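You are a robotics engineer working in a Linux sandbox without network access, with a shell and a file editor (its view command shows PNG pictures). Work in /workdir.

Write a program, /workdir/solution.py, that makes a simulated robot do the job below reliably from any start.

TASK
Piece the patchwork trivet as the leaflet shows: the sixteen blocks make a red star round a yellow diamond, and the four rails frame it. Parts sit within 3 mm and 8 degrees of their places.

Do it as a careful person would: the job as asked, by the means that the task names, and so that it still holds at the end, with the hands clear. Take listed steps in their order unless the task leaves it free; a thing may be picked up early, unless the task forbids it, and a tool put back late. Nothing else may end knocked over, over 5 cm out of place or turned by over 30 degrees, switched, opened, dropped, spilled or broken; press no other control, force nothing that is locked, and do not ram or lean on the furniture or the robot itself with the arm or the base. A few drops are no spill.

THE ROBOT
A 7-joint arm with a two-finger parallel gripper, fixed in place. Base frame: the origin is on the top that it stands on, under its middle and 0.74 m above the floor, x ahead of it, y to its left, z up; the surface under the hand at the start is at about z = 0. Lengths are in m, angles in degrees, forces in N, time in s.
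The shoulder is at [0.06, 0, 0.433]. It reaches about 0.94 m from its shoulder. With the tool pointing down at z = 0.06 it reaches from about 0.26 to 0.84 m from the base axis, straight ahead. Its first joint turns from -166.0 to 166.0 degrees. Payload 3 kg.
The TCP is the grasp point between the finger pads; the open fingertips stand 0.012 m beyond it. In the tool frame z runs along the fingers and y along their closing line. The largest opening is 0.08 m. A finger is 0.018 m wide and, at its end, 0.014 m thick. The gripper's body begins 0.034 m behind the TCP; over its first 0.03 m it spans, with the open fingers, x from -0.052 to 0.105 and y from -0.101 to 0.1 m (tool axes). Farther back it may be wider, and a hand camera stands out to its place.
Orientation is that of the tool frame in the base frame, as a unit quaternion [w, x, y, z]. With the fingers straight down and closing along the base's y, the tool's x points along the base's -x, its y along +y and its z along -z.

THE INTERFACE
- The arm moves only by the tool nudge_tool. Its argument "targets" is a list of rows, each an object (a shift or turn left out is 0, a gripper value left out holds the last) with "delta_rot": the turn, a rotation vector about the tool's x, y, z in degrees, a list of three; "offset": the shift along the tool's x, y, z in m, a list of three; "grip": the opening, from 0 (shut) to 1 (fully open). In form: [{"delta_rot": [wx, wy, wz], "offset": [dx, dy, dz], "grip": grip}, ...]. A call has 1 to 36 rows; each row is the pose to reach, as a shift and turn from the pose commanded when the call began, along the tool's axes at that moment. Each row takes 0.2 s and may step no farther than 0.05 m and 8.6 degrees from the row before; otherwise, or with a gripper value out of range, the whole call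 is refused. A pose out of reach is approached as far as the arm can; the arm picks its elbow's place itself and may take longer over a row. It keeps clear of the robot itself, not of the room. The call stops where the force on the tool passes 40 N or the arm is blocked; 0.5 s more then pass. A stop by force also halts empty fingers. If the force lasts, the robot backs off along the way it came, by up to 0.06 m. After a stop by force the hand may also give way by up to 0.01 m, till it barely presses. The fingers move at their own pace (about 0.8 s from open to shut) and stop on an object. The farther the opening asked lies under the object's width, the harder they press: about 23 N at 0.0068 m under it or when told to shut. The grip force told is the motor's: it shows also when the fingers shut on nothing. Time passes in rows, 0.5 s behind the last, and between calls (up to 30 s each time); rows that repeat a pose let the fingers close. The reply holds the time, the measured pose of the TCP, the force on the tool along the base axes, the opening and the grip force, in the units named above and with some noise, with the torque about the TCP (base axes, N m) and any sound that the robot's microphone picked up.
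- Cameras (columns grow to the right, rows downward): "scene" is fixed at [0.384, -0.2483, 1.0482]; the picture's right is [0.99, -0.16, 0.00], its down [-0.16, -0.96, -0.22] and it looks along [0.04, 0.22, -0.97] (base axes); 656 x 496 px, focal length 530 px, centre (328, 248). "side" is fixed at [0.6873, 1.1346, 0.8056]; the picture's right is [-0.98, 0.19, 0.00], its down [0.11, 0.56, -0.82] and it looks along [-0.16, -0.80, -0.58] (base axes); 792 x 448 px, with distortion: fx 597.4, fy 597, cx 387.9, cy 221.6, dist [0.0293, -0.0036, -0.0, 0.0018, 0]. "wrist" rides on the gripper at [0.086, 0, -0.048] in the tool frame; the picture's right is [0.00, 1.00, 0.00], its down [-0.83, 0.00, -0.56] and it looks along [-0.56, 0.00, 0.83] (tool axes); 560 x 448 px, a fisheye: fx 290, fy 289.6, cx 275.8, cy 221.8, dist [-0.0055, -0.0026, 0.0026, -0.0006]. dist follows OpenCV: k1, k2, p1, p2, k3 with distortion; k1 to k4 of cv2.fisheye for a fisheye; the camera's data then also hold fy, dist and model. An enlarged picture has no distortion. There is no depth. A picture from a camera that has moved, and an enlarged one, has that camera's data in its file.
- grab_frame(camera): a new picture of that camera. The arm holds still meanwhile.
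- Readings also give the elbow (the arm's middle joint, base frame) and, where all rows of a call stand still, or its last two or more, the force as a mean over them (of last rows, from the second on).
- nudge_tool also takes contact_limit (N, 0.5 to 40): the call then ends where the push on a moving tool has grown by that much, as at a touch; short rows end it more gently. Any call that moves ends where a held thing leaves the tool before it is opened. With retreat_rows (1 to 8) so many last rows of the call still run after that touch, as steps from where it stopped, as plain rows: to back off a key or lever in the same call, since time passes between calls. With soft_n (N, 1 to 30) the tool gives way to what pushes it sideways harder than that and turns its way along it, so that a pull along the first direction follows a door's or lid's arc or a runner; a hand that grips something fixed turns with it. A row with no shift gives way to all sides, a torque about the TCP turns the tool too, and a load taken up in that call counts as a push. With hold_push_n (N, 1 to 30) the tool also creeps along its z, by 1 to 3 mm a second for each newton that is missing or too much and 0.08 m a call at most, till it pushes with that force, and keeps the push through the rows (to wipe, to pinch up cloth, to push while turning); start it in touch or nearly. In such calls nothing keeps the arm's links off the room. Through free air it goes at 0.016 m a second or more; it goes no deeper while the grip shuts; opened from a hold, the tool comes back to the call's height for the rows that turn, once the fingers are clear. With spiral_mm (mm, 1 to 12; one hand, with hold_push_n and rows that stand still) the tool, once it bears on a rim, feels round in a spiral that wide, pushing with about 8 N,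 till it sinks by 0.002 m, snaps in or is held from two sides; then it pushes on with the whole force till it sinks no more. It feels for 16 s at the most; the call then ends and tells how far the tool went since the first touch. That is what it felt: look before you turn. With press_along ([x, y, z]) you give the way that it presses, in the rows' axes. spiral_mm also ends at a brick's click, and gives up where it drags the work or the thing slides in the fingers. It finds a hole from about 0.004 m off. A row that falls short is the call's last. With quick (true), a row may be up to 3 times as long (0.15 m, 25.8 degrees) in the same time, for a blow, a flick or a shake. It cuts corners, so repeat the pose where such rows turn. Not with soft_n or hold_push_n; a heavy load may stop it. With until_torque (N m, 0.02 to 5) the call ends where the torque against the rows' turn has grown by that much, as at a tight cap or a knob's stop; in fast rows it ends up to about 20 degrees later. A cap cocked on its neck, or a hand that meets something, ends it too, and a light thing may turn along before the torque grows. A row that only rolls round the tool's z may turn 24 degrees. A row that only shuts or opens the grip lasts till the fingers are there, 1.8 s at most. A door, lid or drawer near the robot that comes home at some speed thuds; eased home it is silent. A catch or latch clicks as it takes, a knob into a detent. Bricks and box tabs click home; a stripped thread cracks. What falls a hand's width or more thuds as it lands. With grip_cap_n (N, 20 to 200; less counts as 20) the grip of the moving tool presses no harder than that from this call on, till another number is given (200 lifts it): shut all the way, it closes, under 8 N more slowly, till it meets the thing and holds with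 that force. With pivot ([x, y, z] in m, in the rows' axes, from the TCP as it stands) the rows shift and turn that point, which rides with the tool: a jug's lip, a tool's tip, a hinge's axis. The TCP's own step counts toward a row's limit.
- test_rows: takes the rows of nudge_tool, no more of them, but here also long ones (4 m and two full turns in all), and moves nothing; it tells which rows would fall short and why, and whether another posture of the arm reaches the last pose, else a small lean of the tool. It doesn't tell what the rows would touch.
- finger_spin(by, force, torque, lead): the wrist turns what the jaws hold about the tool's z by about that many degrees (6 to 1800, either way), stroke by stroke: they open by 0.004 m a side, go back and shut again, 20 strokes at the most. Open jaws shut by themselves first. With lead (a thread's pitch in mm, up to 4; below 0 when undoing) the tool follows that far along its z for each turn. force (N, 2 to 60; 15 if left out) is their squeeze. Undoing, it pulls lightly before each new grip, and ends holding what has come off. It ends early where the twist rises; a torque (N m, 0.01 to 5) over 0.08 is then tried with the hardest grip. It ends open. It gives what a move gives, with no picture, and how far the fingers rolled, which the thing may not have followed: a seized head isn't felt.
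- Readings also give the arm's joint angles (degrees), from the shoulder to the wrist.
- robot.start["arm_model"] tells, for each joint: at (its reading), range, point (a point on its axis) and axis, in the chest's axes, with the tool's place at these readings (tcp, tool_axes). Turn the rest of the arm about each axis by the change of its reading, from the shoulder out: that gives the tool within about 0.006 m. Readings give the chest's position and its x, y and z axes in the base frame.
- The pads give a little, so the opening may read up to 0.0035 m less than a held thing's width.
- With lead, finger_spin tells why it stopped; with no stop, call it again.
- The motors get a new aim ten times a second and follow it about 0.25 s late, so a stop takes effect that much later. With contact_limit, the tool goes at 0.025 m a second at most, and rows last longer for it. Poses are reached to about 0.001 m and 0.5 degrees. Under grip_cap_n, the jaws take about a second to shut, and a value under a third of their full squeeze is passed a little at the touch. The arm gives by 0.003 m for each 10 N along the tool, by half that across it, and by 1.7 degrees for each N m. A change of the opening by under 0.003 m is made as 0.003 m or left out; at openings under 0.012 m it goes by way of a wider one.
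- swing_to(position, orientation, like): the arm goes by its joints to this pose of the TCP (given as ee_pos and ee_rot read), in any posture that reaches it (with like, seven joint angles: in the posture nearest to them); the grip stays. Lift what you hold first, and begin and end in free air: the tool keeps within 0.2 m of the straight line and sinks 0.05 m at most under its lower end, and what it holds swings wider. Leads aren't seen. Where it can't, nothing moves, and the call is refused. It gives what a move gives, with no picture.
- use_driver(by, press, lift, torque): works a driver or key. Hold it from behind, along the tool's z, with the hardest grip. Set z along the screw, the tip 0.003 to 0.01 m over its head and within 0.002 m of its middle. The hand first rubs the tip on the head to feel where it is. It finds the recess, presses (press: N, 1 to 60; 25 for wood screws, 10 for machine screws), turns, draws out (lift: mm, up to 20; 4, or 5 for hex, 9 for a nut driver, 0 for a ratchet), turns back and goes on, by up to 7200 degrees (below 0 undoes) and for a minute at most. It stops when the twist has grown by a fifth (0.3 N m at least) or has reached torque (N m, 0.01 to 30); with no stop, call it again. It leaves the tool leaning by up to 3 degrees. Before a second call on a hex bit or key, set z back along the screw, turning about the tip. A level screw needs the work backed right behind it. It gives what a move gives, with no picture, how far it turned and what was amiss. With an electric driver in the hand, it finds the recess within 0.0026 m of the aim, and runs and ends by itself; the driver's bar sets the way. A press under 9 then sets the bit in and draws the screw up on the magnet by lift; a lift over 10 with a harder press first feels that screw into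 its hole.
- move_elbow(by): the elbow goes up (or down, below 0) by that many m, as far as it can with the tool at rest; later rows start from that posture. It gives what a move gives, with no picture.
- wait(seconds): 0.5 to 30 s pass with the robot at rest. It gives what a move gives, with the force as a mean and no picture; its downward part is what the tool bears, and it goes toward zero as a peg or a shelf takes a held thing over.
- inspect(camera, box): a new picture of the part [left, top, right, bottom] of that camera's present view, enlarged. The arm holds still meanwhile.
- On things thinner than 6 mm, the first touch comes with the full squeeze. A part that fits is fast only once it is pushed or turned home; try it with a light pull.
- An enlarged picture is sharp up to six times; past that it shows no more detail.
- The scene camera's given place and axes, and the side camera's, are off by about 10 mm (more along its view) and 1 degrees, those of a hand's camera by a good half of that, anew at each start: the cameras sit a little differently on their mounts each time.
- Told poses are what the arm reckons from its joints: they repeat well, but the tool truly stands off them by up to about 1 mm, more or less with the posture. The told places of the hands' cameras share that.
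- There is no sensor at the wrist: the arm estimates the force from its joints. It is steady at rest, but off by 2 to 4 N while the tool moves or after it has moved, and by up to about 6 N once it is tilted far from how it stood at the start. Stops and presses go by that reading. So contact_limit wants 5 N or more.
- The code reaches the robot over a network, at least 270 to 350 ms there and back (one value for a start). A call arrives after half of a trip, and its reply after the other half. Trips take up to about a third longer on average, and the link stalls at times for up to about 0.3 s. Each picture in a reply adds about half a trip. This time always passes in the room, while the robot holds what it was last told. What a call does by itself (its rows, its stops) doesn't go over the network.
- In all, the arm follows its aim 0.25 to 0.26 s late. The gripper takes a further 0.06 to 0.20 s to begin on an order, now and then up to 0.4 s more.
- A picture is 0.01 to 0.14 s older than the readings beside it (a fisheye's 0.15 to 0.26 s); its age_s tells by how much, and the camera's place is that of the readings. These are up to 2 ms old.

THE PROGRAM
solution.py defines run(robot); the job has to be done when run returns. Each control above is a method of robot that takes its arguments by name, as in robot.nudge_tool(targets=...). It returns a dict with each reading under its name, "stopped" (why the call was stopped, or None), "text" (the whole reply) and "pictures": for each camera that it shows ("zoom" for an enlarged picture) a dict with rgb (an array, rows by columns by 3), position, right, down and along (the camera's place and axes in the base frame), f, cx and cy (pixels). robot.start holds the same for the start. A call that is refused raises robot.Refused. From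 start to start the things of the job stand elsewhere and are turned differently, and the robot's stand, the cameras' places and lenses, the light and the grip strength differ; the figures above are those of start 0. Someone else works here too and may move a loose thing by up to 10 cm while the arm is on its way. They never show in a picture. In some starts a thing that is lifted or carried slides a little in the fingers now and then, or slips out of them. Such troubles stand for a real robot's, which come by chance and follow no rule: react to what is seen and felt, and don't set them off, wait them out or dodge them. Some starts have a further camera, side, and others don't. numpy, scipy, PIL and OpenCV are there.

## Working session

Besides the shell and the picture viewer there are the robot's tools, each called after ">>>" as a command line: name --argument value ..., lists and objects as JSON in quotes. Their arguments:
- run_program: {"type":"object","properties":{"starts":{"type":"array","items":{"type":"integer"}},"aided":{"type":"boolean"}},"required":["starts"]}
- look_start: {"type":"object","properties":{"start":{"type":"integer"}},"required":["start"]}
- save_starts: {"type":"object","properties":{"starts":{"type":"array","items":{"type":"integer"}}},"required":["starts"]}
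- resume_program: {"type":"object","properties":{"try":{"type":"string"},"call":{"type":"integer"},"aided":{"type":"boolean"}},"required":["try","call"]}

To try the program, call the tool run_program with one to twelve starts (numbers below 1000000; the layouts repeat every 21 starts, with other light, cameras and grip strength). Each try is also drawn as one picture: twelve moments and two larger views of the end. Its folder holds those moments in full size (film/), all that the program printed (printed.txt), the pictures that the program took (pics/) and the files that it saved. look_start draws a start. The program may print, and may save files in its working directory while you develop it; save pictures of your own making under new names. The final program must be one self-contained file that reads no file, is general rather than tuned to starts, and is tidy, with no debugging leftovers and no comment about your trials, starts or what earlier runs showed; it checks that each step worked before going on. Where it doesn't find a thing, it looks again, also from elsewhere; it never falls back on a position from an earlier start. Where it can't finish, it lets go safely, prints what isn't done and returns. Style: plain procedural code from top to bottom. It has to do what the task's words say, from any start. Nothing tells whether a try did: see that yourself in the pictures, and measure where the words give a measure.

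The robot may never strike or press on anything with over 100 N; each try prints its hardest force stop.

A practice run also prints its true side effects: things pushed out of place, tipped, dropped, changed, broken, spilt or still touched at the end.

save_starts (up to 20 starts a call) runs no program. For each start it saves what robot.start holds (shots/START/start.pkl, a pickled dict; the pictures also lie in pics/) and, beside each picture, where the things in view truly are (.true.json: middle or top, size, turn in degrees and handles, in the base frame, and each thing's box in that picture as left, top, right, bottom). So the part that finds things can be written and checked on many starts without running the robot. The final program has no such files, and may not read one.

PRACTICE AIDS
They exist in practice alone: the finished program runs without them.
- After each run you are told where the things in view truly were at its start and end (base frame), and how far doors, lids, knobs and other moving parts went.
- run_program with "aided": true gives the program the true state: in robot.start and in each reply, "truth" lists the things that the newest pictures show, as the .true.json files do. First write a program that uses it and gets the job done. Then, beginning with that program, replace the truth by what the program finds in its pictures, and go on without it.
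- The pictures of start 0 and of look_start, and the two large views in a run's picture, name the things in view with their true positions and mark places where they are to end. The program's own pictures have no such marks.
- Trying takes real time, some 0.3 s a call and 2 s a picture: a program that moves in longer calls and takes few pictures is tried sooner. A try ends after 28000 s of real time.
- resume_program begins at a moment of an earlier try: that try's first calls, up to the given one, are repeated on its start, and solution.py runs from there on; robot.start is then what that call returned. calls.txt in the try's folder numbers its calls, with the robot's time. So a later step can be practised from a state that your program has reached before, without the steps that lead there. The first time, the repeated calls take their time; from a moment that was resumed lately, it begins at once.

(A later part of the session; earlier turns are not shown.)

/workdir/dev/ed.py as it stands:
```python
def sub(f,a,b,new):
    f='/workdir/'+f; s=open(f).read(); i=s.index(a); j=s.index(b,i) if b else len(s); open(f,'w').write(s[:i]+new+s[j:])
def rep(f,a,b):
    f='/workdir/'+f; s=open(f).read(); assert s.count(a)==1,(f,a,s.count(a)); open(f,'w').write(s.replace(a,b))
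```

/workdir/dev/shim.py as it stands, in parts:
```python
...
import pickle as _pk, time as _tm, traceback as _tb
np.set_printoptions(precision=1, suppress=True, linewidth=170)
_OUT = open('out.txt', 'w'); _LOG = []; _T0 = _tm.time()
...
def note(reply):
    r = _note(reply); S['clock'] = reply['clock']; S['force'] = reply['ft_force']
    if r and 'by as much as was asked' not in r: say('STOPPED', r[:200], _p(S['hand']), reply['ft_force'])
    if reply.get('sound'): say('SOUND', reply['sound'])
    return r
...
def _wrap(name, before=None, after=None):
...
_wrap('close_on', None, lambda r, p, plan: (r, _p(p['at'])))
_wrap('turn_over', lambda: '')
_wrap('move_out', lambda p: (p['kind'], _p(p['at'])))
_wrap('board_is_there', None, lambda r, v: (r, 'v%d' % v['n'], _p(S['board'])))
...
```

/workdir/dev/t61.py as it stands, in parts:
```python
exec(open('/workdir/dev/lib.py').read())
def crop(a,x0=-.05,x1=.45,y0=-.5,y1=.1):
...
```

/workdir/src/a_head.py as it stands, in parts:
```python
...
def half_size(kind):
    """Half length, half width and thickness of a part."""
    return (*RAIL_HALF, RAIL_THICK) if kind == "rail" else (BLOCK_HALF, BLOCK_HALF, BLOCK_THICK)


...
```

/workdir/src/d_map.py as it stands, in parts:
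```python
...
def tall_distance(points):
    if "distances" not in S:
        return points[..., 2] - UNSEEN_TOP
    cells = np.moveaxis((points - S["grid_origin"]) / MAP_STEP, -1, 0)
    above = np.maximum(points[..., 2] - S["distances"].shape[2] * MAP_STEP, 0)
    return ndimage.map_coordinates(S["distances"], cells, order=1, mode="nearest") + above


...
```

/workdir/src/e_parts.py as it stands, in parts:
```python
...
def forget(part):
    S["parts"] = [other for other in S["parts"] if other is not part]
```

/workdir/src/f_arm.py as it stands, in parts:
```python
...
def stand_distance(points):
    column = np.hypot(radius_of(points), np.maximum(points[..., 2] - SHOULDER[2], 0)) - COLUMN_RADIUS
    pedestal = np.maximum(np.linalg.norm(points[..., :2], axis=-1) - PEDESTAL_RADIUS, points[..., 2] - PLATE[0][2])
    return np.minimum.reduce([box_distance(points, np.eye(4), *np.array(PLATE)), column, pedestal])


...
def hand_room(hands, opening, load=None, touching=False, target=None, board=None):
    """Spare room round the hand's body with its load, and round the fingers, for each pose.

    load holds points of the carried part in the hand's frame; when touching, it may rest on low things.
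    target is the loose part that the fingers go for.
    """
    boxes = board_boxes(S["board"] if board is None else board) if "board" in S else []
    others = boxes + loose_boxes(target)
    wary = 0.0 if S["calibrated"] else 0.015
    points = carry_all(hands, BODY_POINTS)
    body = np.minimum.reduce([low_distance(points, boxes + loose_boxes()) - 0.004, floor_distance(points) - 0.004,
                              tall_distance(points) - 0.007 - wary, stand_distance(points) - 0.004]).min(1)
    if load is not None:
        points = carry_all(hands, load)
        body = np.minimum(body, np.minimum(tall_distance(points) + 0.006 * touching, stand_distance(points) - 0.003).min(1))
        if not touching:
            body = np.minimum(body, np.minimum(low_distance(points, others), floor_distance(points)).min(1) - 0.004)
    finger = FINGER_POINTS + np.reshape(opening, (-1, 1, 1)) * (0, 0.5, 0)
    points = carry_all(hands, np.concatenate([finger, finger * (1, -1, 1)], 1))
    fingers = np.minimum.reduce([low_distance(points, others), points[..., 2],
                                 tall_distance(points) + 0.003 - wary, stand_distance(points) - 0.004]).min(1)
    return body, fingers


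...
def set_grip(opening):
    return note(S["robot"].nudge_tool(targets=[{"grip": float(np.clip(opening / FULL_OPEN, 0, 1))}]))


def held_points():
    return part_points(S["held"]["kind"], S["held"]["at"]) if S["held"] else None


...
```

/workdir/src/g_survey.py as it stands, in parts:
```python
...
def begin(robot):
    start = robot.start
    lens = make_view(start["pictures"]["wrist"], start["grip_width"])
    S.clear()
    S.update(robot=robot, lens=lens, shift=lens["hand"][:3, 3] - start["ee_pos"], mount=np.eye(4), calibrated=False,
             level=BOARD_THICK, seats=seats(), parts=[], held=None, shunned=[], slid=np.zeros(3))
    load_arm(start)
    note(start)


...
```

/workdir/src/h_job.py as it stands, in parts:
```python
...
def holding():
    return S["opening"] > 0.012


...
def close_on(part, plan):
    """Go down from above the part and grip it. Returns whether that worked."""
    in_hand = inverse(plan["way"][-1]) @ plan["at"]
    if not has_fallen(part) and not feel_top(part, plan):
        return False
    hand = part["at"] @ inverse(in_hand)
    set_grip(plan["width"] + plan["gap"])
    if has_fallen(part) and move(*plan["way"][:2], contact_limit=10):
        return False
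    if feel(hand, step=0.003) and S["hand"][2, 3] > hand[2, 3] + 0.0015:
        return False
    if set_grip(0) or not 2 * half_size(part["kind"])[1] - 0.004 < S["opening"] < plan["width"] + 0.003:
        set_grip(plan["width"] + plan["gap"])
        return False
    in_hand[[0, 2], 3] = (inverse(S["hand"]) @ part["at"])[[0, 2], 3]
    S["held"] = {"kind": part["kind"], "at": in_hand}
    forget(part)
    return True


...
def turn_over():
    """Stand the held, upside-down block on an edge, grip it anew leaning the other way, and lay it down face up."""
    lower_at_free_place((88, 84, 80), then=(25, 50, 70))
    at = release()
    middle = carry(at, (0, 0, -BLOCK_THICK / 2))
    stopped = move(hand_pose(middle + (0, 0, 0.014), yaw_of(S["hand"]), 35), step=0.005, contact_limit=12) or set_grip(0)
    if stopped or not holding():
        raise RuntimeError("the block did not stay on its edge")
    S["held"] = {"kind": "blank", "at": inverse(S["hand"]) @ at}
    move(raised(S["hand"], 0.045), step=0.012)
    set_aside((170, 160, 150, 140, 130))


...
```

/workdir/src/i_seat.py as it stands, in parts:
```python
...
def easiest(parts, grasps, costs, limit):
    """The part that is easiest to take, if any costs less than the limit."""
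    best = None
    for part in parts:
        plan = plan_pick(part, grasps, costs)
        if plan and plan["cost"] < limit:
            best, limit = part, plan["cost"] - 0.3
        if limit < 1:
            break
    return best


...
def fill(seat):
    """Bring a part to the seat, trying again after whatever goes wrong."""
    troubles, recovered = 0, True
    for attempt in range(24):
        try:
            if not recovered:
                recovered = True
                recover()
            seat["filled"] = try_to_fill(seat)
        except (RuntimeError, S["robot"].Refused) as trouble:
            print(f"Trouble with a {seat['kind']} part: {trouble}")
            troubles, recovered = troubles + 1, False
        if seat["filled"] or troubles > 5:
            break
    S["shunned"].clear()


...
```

```bash
cd /workdir; cat src/e_parts.py src/e_tumbled.py
```

```text
# ---------------------------------------------------------------- blocks and rails in pictures

def block_top(kind, half):
    """The edges of a block's top: its four sides, and the seam between its two colours."""
    edges = [turned(segment((-half, half, 0), (half, half, 0), (0, -1, 0), 14, 0.15), side) for side in range(0, 360, 90)]
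    if kind in ("red", "blue"):
        edges.append(segment((-half, half, 0), (half, -half, 0), (0.707, 0.707, 0), 14, 0.15))
    return np.concatenate(edges)


def block_model(view, kind):
    top = block_top(kind, PAINT_HALF if kind in ("red", "blue") else (PAINT_HALF + BLOCK_HALF) / 2)
    socket = [(circle(0, SOCKET_RADIUS), lightness(view["rgb"]), 0.04)] if kind == "blank" else []
    groups = [(top, colours_of(view), 2.5)] + socket
    return lambda T: groups


def held_block_model(view, kind):
    """The fingers hide a held block's sides, so the outline of the flank that faces the camera has to tell its distance."""
    top, colour, half, foot = block_top(kind, PAINT_HALF), colours_of(view), BLOCK_HALF, BLOCK_CHAMFER - BLOCK_THICK
    flank = np.concatenate([segment((half, -half, foot), (half, half, foot), (0, 0, 1), 14, 0.15)]
                           + [segment((half, y, 0), (half, y, foot), (0, -np.sign(y), 0), 10, 0.2) for y in (-half, half)])

    def model(T):
        x, y, _ = carry(inverse(T), camera_of(view)[:3, 3])
        return [(np.concatenate([top, turned(flank, 90 * round(np.degrees(np.arctan2(y, x)) / 90))]), colour, 2.5)]
    return model


def colour_at(view, T, points, percentile=50):
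    uv = project(view, carry(T, points))[None]
    seen = sample(usable_pixels(view), uv, cv2.INTER_NEAREST)[0] > 0
    return np.percentile(sample(view["rgb"], uv)[0][seen], percentile, axis=0) if seen.sum() > len(points) / 3 else None


def name_block(view, T):
    """The kind of the block whose top is at T, and T turned to its coloured corner; (None, T) if it is no block."""
    patch = np.array([(x, y, 0) for y in (0.01, 0.014, 0.018) for x in np.linspace(0.005 - y, y - 0.005, 5)])
    quarters = [colour_at(view, T @ spin(90 * k), patch) for k in range(4)]
    if any(q is None for q in quarters):
        return None, T
    quarters = np.array(quarters, float)
    red, warm = ratio(quarters, 0, 1), ratio(quarters, 1, 2)
    for k in range(4):
        own, other = [k, k - 1], [k - 2, k - 3]
        if red[own].min() > red[other].max() + 0.08 and red[other].max() < 0.09 and warm[own].max() < 0.15 \
                and quarters[other, 1].min() > 1.2 * quarters[own, 1].max():
            return "red", T @ spin(90 * k)
        if warm[own].max() < -0.05 and red[own].max() < 0 and warm[other].min() > warm[own].max() + 0.2 and red[other].min() > -0.03:
            return "blue", T @ spin(90 * k)
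    around, middle = colour_at(view, T, circle(0, 0.034)[:, 0]), colour_at(view, T, circle(0, 0.003)[:, 0], 15)
    if around is None or middle is None or np.ptp(red) > 0.05 or np.ptp(warm) > 0.08 or quarters[:, 1].min() < 0.65 * quarters[:, 1].max():
        return None, T
    if middle[1] < 0.7 * quarters[:, 1].min():
        return "blank" if -0.01 < red.mean() < 0.14 and 0.04 < warm.mean() < 0.3 else None, T
    if -0.04 < red.mean() < 0.09 and -0.05 < warm.mean() < 0.2 and quarters[:, 1].mean() > 0.9 * around[1]:
        return "cream", T
    return None, T


def block_shapes(view, plane, half):
    """Rough poses of bright squares and of red or blue half squares of a block's size."""
    step = 0.001
    rgb, valid = plan_view(view, plane, half, step)
    rgb = cv2.GaussianBlur(rgb, (0, 0), 0.8)
    area = (2 * PAINT_HALF / step) ** 2
    layers = ((ratio(rgb, 0, 1), np.arange(0.12, 0.55, 0.06), 3), (ratio(rgb, 2, 0), np.arange(0.04, 0.45, 0.07), 3),
              (rgb.min(2), np.geomspace(55, 245, 14), 4))
    found = []
    for layer, levels, corners in layers:
        for level in levels:
            mask = cv2.morphologyEx(((layer > level) & valid).astype(np.uint8), cv2.MORPH_OPEN, np.ones((3, 3), np.uint8))
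            for outline in cv2.findContours(mask, cv2.RETR_LIST, cv2.CHAIN_APPROX_SIMPLE)[0]:
                size = cv2.contourArea(outline)
                if not 0.55 < size / area * (2 if corners == 3 else 1) < 1.5:
                    continue
                if corners == 4:
                    centre, sides, turn = cv2.minAreaRect(outline)
                    fill = size / (sides[0] * sides[1]) if min(sides) > 0.72 * max(sides) else 0
                else:
                    hull, tips = cv2.minEnclosingTriangle(outline.astype(np.float32))
                    tips = tips.reshape(3, 2)
                    lengths = np.linalg.norm(np.roll(tips, 1, 0) - np.roll(tips, 2, 0), axis=1)
                    a, b = np.delete(tips, lengths.argmax(), 0)
                    centre, turn = (a + b) / 2, np.degrees(np.arctan2(*(a - b)[::-1])) + 45
                    fill = size / hull if 1.15 < lengths.max() / lengths.min() < 1.8 else 0
                if fill > 0.8:
                    found.append((fill, pose(plan_point(plane, rgb, step, centre), (0, 0, turn + yaw_of(plane)))))
    shapes = []
    for _, T in sorted(found, key=lambda item: -item[0]):
        if all(apart(T, other) > 0.012 for other in shapes):
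            shapes.append(T)
    return shapes


def rail_model(view):
    rgb, colour = cv2.GaussianBlur(view["rgb"], (0, 0), 0.6), colours_of(view)
    hue = np.dstack([ratio(rgb, 0, 2), ratio(rgb, 0, 1)])
    length, width = RAIL_HALF
    end = segment((length, -width, 0), (length, width, 0), (-1, 0, 0), 6, 0.23)
    side = segment((-length, width - 0.00015, 0), (length, width - 0.00015, 0), (0, -1, 0), 40, 0.03)
    foot = segment((-length, width, -RAIL_THICK), (length, width, -RAIL_THICK), (0, -1, 0), 30, 0.03)

    def model(T):
        eye = carry(inverse(T), camera_of(view)[:3, 3])
        groups = []
        for turn, x in ((0, HOLE_X), (180, -HOLE_X)):
            groups.append((np.concatenate([turned(end, turn), turned(side, turn), circle(x, HOLE_RADIUS)]), colour, 2.0))
            if turned(eye, -turn)[1] > width + 0.004:
                groups.append((turned(foot, turn), hue, 0.01))
        return groups
    return model


def dark_spots(rgb, valid):
    """The pixels of round, dark spots in wood, in a plan view with steps of a millimetre."""
    light = cv2.GaussianBlur(lightness(rgb), (0, 0), 1.3)
    kernels = np.ones((13, 13)), np.ones((1, 17)), np.ones((17, 1)), np.eye(13), np.eye(13)[::-1]
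    depth = np.min([cv2.morphologyEx(light, cv2.MORPH_BLACKHAT, np.uint8(kernel)) for kernel in kernels], 0)
    depth = cv2.GaussianBlur(depth, (0, 0), 1.5)
    spots = (depth > 0.16) & (depth == cv2.dilate(depth, np.ones((15, 15)))) & valid & (cv2.blur(ratio(rgb, 0, 1), (17, 17)) > 0.01)
    return np.argwhere(spots)[:, ::-1].astype(float)


def holed_shapes(view, plane, half):
    """Rough poses of rails (brown bars with two dark holes the right way apart) and of blanks (squares round one)."""
    step = 0.001
    rgb, valid = plan_view(view, plane, half, step)
    spots, shapes = dark_spots(rgb, valid), []
    light, brown = cv2.GaussianBlur(lightness(rgb), (0, 0), 1.3), cv2.blur(ratio(rgb, 0, 1), (3, 3))
    smooth = cv2.GaussianBlur(rgb.astype(np.float32), (0, 0), 1.5)
    edges = np.minimum(np.linalg.norm(np.dstack(np.gradient(smooth, axis=(0, 1))), axis=2), 12)
    square = box_points((-BLOCK_HALF, -BLOCK_HALF, 0), (BLOCK_HALF, BLOCK_HALF, 0.001), 0.002) / step
    square = square[np.abs(square[:, :2]).max(1) > BLOCK_HALF / step - 0.1]
    squares = np.array([turned(square, turn)[:, :2] for turn in range(0, 90, 3)])
    for i, a in enumerate(spots):
        if np.ptp(sample(light, a + circle(0, 0.013 / step)[None, :, 0, :2])) < 0.3:
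            turn = 3 * sample(edges, a + squares).mean(1).argmax()
            shapes.append(("blank", pose(plan_point(plane, rgb, step, a), (0, 0, turn + yaw_of(plane)))))
        for b in spots[:i][abs(np.linalg.norm(spots[:i] - a, axis=1) * step / (2 * HOLE_X) - 1) < 0.13]:
            line = (a + (b - a) * np.r_[-0.12:-0.06:3j, 0.08:0.92:30j, 1.06:1.12:3j][:, None])[None]
            if sample(brown, line).min() > 0.03 and np.ptp(sample(light, line)) < 0.8:
                turn = np.degrees(np.arctan2(*(b - a)[::-1]))
                shapes.append(("rail", pose(plan_point(plane, rgb, step, (a + b) / 2), (0, 0, turn + yaw_of(plane)))))
    return shapes


def hole_contrast(view, T, x):
    """How much a rail's hole differs from the wood round it, nearly all the way round."""
    uv = project(view, carry(T, [circle(x, radius)[:, 0] for radius in (0.0028, 0.0062)]))
    inner, outer = np.log(sample(view["rgb"], uv) + np.float32(20))
    return np.percentile(np.linalg.norm(inner - outer, axis=1) * sample(usable_pixels(view), uv, cv2.INTER_NEAREST).all(0), 35)


def fit_part(view, kind, T, reaches, spread, slack, held=False):
    """The part's pose near T, and how well it fits. A rail's sides fit anywhere along them, so a hole must show too."""
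    model = rail_model(view) if kind == "rail" else held_block_model(view, kind) if held else block_model(view, kind)
    T, share = fit_edges(view, T, model, reaches, spread, (), slack)
    if kind == "rail" and max(hole_contrast(view, T, x) for x in (-HOLE_X, HOLE_X)) < 0.15:
        return T, 0.0
    return T, share


def along_sight(T, eye, rise):
    """T slid along the line of sight until its top has risen by so much."""
    ray = eye - T[:3, 3]
    return pose(ray * rise / (ray @ T[:3, 2])) @ T


def measure_part(view, kind, T):
    """The part of this kind near T as the picture shows it, or None if it is not there."""
    eye = camera_of(view)[:3, 3]
    distance = np.linalg.norm(eye - T[:3, 3])
    reaches, spread = (0.005, 0.003, 0.0015), (0.01, 0.01, 0.01 if distance < 0.3 else 0.002)
    roll, slack = (0.3, 0.0011) if kind == "rail" else (10, 0.0004)
    flat, flat_share = fit_part(view, kind, levelled(T, T[2, 3]), reaches, (*spread, 0.01, 0.01, 10), slack)
    T, share = fit_part(view, kind, T, reaches, (*spread, roll, 10, 10), slack)
    if flat_share > share - (0.15 if kind in ("rail", "blank") else 0.05):
        T, share = flat, max(share, flat_share)
    if share < 0.6 or not -0.008 < T[2, 3] - S["level"] < 0.05 or not in_sight(eye, T[:3, 3]):
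        return None
    if kind != "rail":
        name, T = name_block(view, T)
        if name != kind:
            return None
    if distance > 0.2 and not over_board(kind, T):
        T = along_sight(T, eye, np.clip(T[2, 3], BLOCK_THICK, BLOCK_THICK + MAT_THICK) - T[2, 3])
    return {"kind": kind, "at": T, "doubt": distance / share, "eye": eye}


def over_board(kind, T):
    local = carry(inverse(S["board"]), part_points(kind, T))
    return np.abs(local[:, :2]).max(1).min() < BOARD_HALF - 0.006


def find_parts(view, near, half):
    """The blocks and rails that a picture shows within half of near, seated ones apart."""
    plane = pose((near[0], near[1], S["level"] + 0.01))
    guesses = [name_block(view, T) for T in block_shapes(view, plane, half)]
    guesses += holed_shapes(view, plane, half + 0.08)
    parts = []
    for kind, T in guesses:
        part = kind and measure_part(view, kind, T)
        if part and not is_seated(part) and all(apart(part["at"], other["at"]) > 0.012 for other in parts):
            parts.append(part)
    return parts


def in_seated_part(T):
    return any(box_distance(T[:3, 3], *box) < 0.004 for box in seated_boxes(S["board"]))


def is_seated(part):
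    """Whether a sighting is of a seated part, seen at a wrong distance at most, or of a pattern that seated parts make."""
    if in_seated_part(part["at"]):
        return True
    at = inverse(S["board"]) @ along_sight(part["at"], part["eye"], S["level"] + BLOCK_THICK - part["at"][2, 3])
    return any(seat["filled"] and seat["kind"] == part["kind"] and apart(at, seat["at"]) < 0.006
               and abs(wrap(yaw_of(at) - yaw_of(seat["at"]), 90)) < 6 for seat in S["seats"])


def meeting_point(eyes, points, pull):
    """Where the lines from the eyes through the points meet; pull draws that towards the usual height of a part's top."""
    weight = np.diag([0, 0, pull])
    total = weight @ (0, 0, S["level"] + 0.009)
    for eye, ray in zip(eyes, np.subtract(points, eyes)):
        across = np.eye(3) - np.outer(ray, ray) / (ray @ ray)
        weight, total = weight + across, total + across @ eye
    return np.linalg.solve(weight, total)


def agreed_parts(sightings):
    """The parts that several views agree on."""
    parts = []
    for best in sorted(sightings, key=lambda part: part["doubt"]):
        same = [part for part in sightings if part["kind"] == best["kind"] and apart(part["at"], best["at"]) < 0.016]
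        if len(same) > 1 and all(apart(best["at"], part["at"]) > 0.02 for part in parts):
            point = meeting_point([part["eye"] for part in same], [part["at"][:3, 3] for part in same], 0.03)
            parts.append({"kind": best["kind"], "at": pose(point, (0, 0, yaw_of(best["at"]))), "doubt": 0.22})
    return parts


def remember(sightings):
    """Add the sightings to the list of loose parts, or bring its entries up to date."""
    for seen in sightings:
        known = [part for part in S["parts"] if apart(part["at"], seen["at"]) < 0.018]
        if not known:
            S["parts"].append(seen)
        elif seen["doubt"] < 1.1 * known[0]["doubt"] or seen["kind"] != known[0]["kind"] or apart(known[0]["at"], seen["at"]) > 0.008:
            known[0].update(seen)


def forget(part):
    S["parts"] = [other for other in S["parts"] if other is not part]


# ---------------------------------------------------------------- parts that have fallen, and lean or stand on an edge

CORNERS = np.array(list(itertools.product((-1, 1), repeat=3)))
CORNER_PAIRS = np.array([(a, b) for a, b in itertools.combinations(range(8), 2) if a ^ b in (1, 2, 4)])
BLOCK_EXTENT = np.array([BLOCK_HALF, BLOCK_HALF, BLOCK_THICK / 2]) - 0.0004  # to the middle of the chamfers
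DIRECTIONS = 12


def strange_edges(view):
    """For each direction, every pixel's distance from the nearest edge of that direction that no known thing explains."""
    rgb = cv2.GaussianBlur(np.sqrt(view["rgb"] * np.float32(255)), (0, 0), 1.0)
    dx, dy = cv2.Sobel(rgb, -1, 1, 0), cv2.Sobel(rgb, -1, 0, 1)
    edges = (cv2.Canny(dx.astype(np.int16), dy.astype(np.int16), 14, 30, L2gradient=True) > 0) & (usable_pixels(view) > 0)
    angle = np.degrees(np.arctan2(2 * (dx * dy).sum(2), (dx * dx - dy * dy).sum(2))) / 2 + 90
    known = np.zeros(edges.shape, np.uint8)
    for T, low, high in board_boxes(S["board"]) + [box_of(part["kind"], part["at"]) for part in S["parts"]]:
        corners = project(view, carry(T, np.where(CORNERS > 0, high, low))).clip(-2e4, 2e4).round().astype(np.int32)
        top = [pair for pair in CORNER_PAIRS if (CORNERS[pair, 2] > 0).all()]
        cv2.polylines(known, list(corners[top + [(3, 5)]]), False, 1, 5)
    edges &= known == 0
    return np.array([cv2.distanceTransform(np.uint8(~edges | (abs(wrap(angle - 180 * k / DIRECTIONS, 180)) > 16)), cv2.DIST_L2, 3)
                     for k in range(DIRECTIONS)])


def outline_score(view, distances, centres, turns, tolerance):
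    """For blocks at these centres and turns: the share of their visible edges that lie on strange edges of the picture."""
    axes, eye = turns.as_matrix(), camera_of(view)[:3, 3]
    corners = project(view, centres[:, None] + (CORNERS * BLOCK_EXTENT) @ axes.transpose(0, 2, 1))
    local_eye = ((eye - centres)[:, None] @ axes)[:, 0]
    faces = CORNERS[CORNER_PAIRS].mean(1)
    visible = (local_eye[:, None] * faces > BLOCK_EXTENT).any(2)
    a, b = corners[:, CORNER_PAIRS[:, 0]], corners[:, CORNER_PAIRS[:, 1]]
    weight = visible * np.linalg.norm(b - a, axis=2) ** 0.5
    direction = np.round(np.arctan2((b - a)[..., 1], (b - a)[..., 0]) / np.pi * DIRECTIONS).astype(int) % DIRECTIONS
    pixels = tolerance * view["focal"][0] / np.linalg.norm(local_eye, axis=1, keepdims=True)
    score = 0
    for share in (0.15, 0.5, 0.85):
        u, v = np.moveaxis((a + share * (b - a) + 0.5).astype(int).clip(0, np.array(distances.shape[:0:-1]) - 1), -1, 0)
        score = score + (weight / (1 + (distances[direction, v, u] / pixels) ** 2)).sum(1)
    return score / (3 * weight.sum(1))


def tumbled_block(views, point):
    """The pose of a block not known so far, in any attitude, that the views best agree on near the point; None if they show none.

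    Random poses are scored, and the best of them are varied by ever smaller steps.
    """
    random, maps = np.random.default_rng(0), [strange_edges(view) for view in views]
    boxes = board_boxes(S["board"]) + loose_boxes()
    centres = point * (1, 1, 0) + random.uniform((-0.13, -0.13, 0.007), (0.13, 0.13, 0.05), (300000, 3))
    turns = Rotation.from_quat(random.normal(size=(len(centres), 4)))
    for step, keep in zip(np.geomspace(0.006, 0.0005, 12), np.geomspace(3000, 20, 12).astype(int)):
        lowest = centres[:, 2] - np.abs(turns.as_matrix()[:, 2]) @ BLOCK_EXTENT
        room = np.minimum.reduce([low_distance(centres, boxes), tall_distance(centres) - 0.008, stand_distance(centres)])
        possible = np.flatnonzero((lowest > -0.002 - step) & (lowest < 0.03) & (room > 0.004 - step))
        if not len(possible):
            return None
        centres, turns = centres[possible], turns[possible]
        scores = np.prod([outline_score(view, edges, centres, turns, max(0.7 * step, 0.001)) for view, edges in zip(views, maps)], 0)
        best = np.argsort(-scores)[:keep]
        T, score = pose(centres[best[0]], turns[best[0]].as_rotvec(degrees=True)), scores[best[0]] ** (1 / len(views))
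        best = np.resize(best, max(5 * keep, 3000))
        noise = random.normal(size=(len(best), 6)) * (np.arange(len(best)) >= keep)[:, None] * step / 2
        centres, turns = centres[best] + noise[:, :3], Rotation.from_rotvec(noise[:, 3:] / 0.02) * turns[best]
    return T @ pose(turn=(180 * (T[2, 2] < 0), 0, 0)) @ pose((0, 0, BLOCK_THICK / 2)) if score > 0.55 else None


def has_fallen(part):
    """Whether the part leans, and so was measured from several sides; one picture or a touch would not improve on that."""
    return part["doubt"] == 0


def holes_near(views, point):
    """Where two views' lines of sight to dark spots meet, at a height that a part may have."""
    plane, seen, holes = pose((point[0], point[1], LOW_TOP)), [], []
    for view in views:
        rgb, valid = plan_view(view, plane, 0.22, 0.001)
        seen.append([(camera_of(view)[:3, 3], plan_point(plane, rgb, 0.001, pixel)) for pixel in dark_spots(rgb, valid)])
    for first, second in itertools.combinations(seen, 2):
        for (eye, spot), (other_eye, other_spot) in itertools.product(first, second):
            hole = meeting_point([eye, other_eye], [spot, other_spot], 0.001)
            miss = np.linalg.norm(np.cross(hole - eye, spot - eye)) / np.linalg.norm(spot - eye)
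            if miss < 0.001 and 0.008 < hole[2] < 0.055:
                holes.append(hole)
    return holes


def fallen_rails(views, point):
    """The poses of the loose rails near the point that lean or lie on the board."""
    found, rails = [], []
    for a, b in itertools.combinations(holes_near(views, point), 2):
        x, y, z = b - a
        if abs(np.linalg.norm(b - a) - 2 * HOLE_X) < 0.003:
            T = pose((a + b) / 2, (0, 0, np.degrees(np.arctan2(y, x)))) @ pose(turn=(0, -np.degrees(np.arctan2(z, np.hypot(x, y))), 0))
            shares = [fit_part(view, "rail", T, (0.003, 0.0015), (0.0005, 0.0005, 0.0005, 10, 0.5, 0.3), 0.0011)[1] for view in views]
            found.append((np.mean(sorted(shares)[-2:]), T))
    for share, T in sorted(found, key=lambda item: -item[0]):
        if share > 0.55 and all(apart(T, other) > 0.015 for other in rails):
            rails.append(T)
    return [T for T in rails if (tilt_of(T) > 4 or over_board("rail", T)) and not in_seated_part(T)]
```

```bash
cd /workdir; cat > /tmp/e.py <<'E'
exec(open('/workdir/dev/ed.py').read())
rep('src/f_arm.py','''def held_points():''','''def grip_gently(width):
    """Close in small steps, and shut all the way only on a thing at least this wide. Returns whether the fingers hold one.

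    Fingers that have missed would otherwise wedge it against its neighbours.
    """
    openings = np.linspace(S["opening"], width - 0.007, max(int((S["opening"] - width + 0.007) / 0.0035), 1) + 1)[1:]
    stopped = note(S["robot"].nudge_tool(targets=[{"grip": float(opening / FULL_OPEN)} for opening in openings]))
    return not stopped and S["opening"] > width - 0.004 and not set_grip(0) and S["opening"] > width - 0.004


def held_points():''')
rep('src/h_job.py','''    if set_grip(0) or not 2 * half_size(part["kind"])[1] - 0.004 < S["opening"] < plan["width"] + 0.003:''',
'''    if not grip_gently(2 * half_size(part["kind"])[1]) or S["opening"] > plan["width"] + 0.003:''')
rep('src/h_job.py','''step=0.005, contact_limit=12) or set_grip(0)
    if stopped or not holding():
''','''step=0.005, contact_limit=12)
    if stopped or not grip_gently(2 * BLOCK_HALF):
''')
rep('src/f_arm.py','''    target is the loose part that the fingers go for.
''','''    target is the loose part that the fingers go for. The map's heights are discounted by S["discount"].
''')
rep('src/f_arm.py','''                              tall_distance(points) - 0.007 - wary, stand_distance(points) - 0.004]).min(1)
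    if load''','''                              tall_distance(points + (0, 0, S["discount"])) - 0.007 - wary, stand_distance(points) - 0.004]).min(1)
    if load''')
rep('src/g_survey.py','shunned=[], slid=np.zeros(3))','shunned=[], slid=np.zeros(3), discount=0.0)')
rep('src/i_seat.py','''        for part in parts:
            forget(part)
        raise''','''        for part in parts:
            forget(part)
        S["discount"] = min(S["discount"] + 0.004, 0.008)  # the map errs on the high side, and a grasp ends in a guarded move
        raise''')
rep('src/i_seat.py','''    S["shunned"].clear()''','''    S.update(shunned=[], discount=0.0)''')
rep('dev/lib.py','np.set_printoptions',"_upd=dict(discount=0.0)\n_hr=hand_room\ndef hand_room(*a,**k):\n    S.setdefault('discount',0.0); return _hr(*a,**k)\nnp.set_printoptions")
rep('dev/shim.py',"_wrap('turn_over', lambda: '')","_wrap('turn_over', lambda: '')\n_wrap('grip_gently', None, lambda r, w: (bool(r), round(S['opening'], 4)))")
E
python3 /tmp/e.py; ./build.sh shim; sed -n '/^def turn_over/,/^def move_out/p' src/h_job.py
```

```text
def turn_over():
    """Stand the held, upside-down block on an edge, grip it anew leaning the other way, and lay it down face up."""
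    lower_at_free_place((88, 84, 80), then=(25, 50, 70))
    at = release()
    middle = carry(at, (0, 0, -BLOCK_THICK / 2))
    stopped = move(hand_pose(middle + (0, 0, 0.014), yaw_of(S["hand"]), 35), step=0.005, contact_limit=12)
    if stopped or not grip_gently(2 * BLOCK_HALF):
        raise RuntimeError("the block did not stay on its edge")
    S["held"] = {"kind": "blank", "at": inverse(S["hand"]) @ at}
    move(raised(S["hand"], 0.045), step=0.012)
    set_aside((170, 160, 150, 140, 130))


def move_out(part):
```

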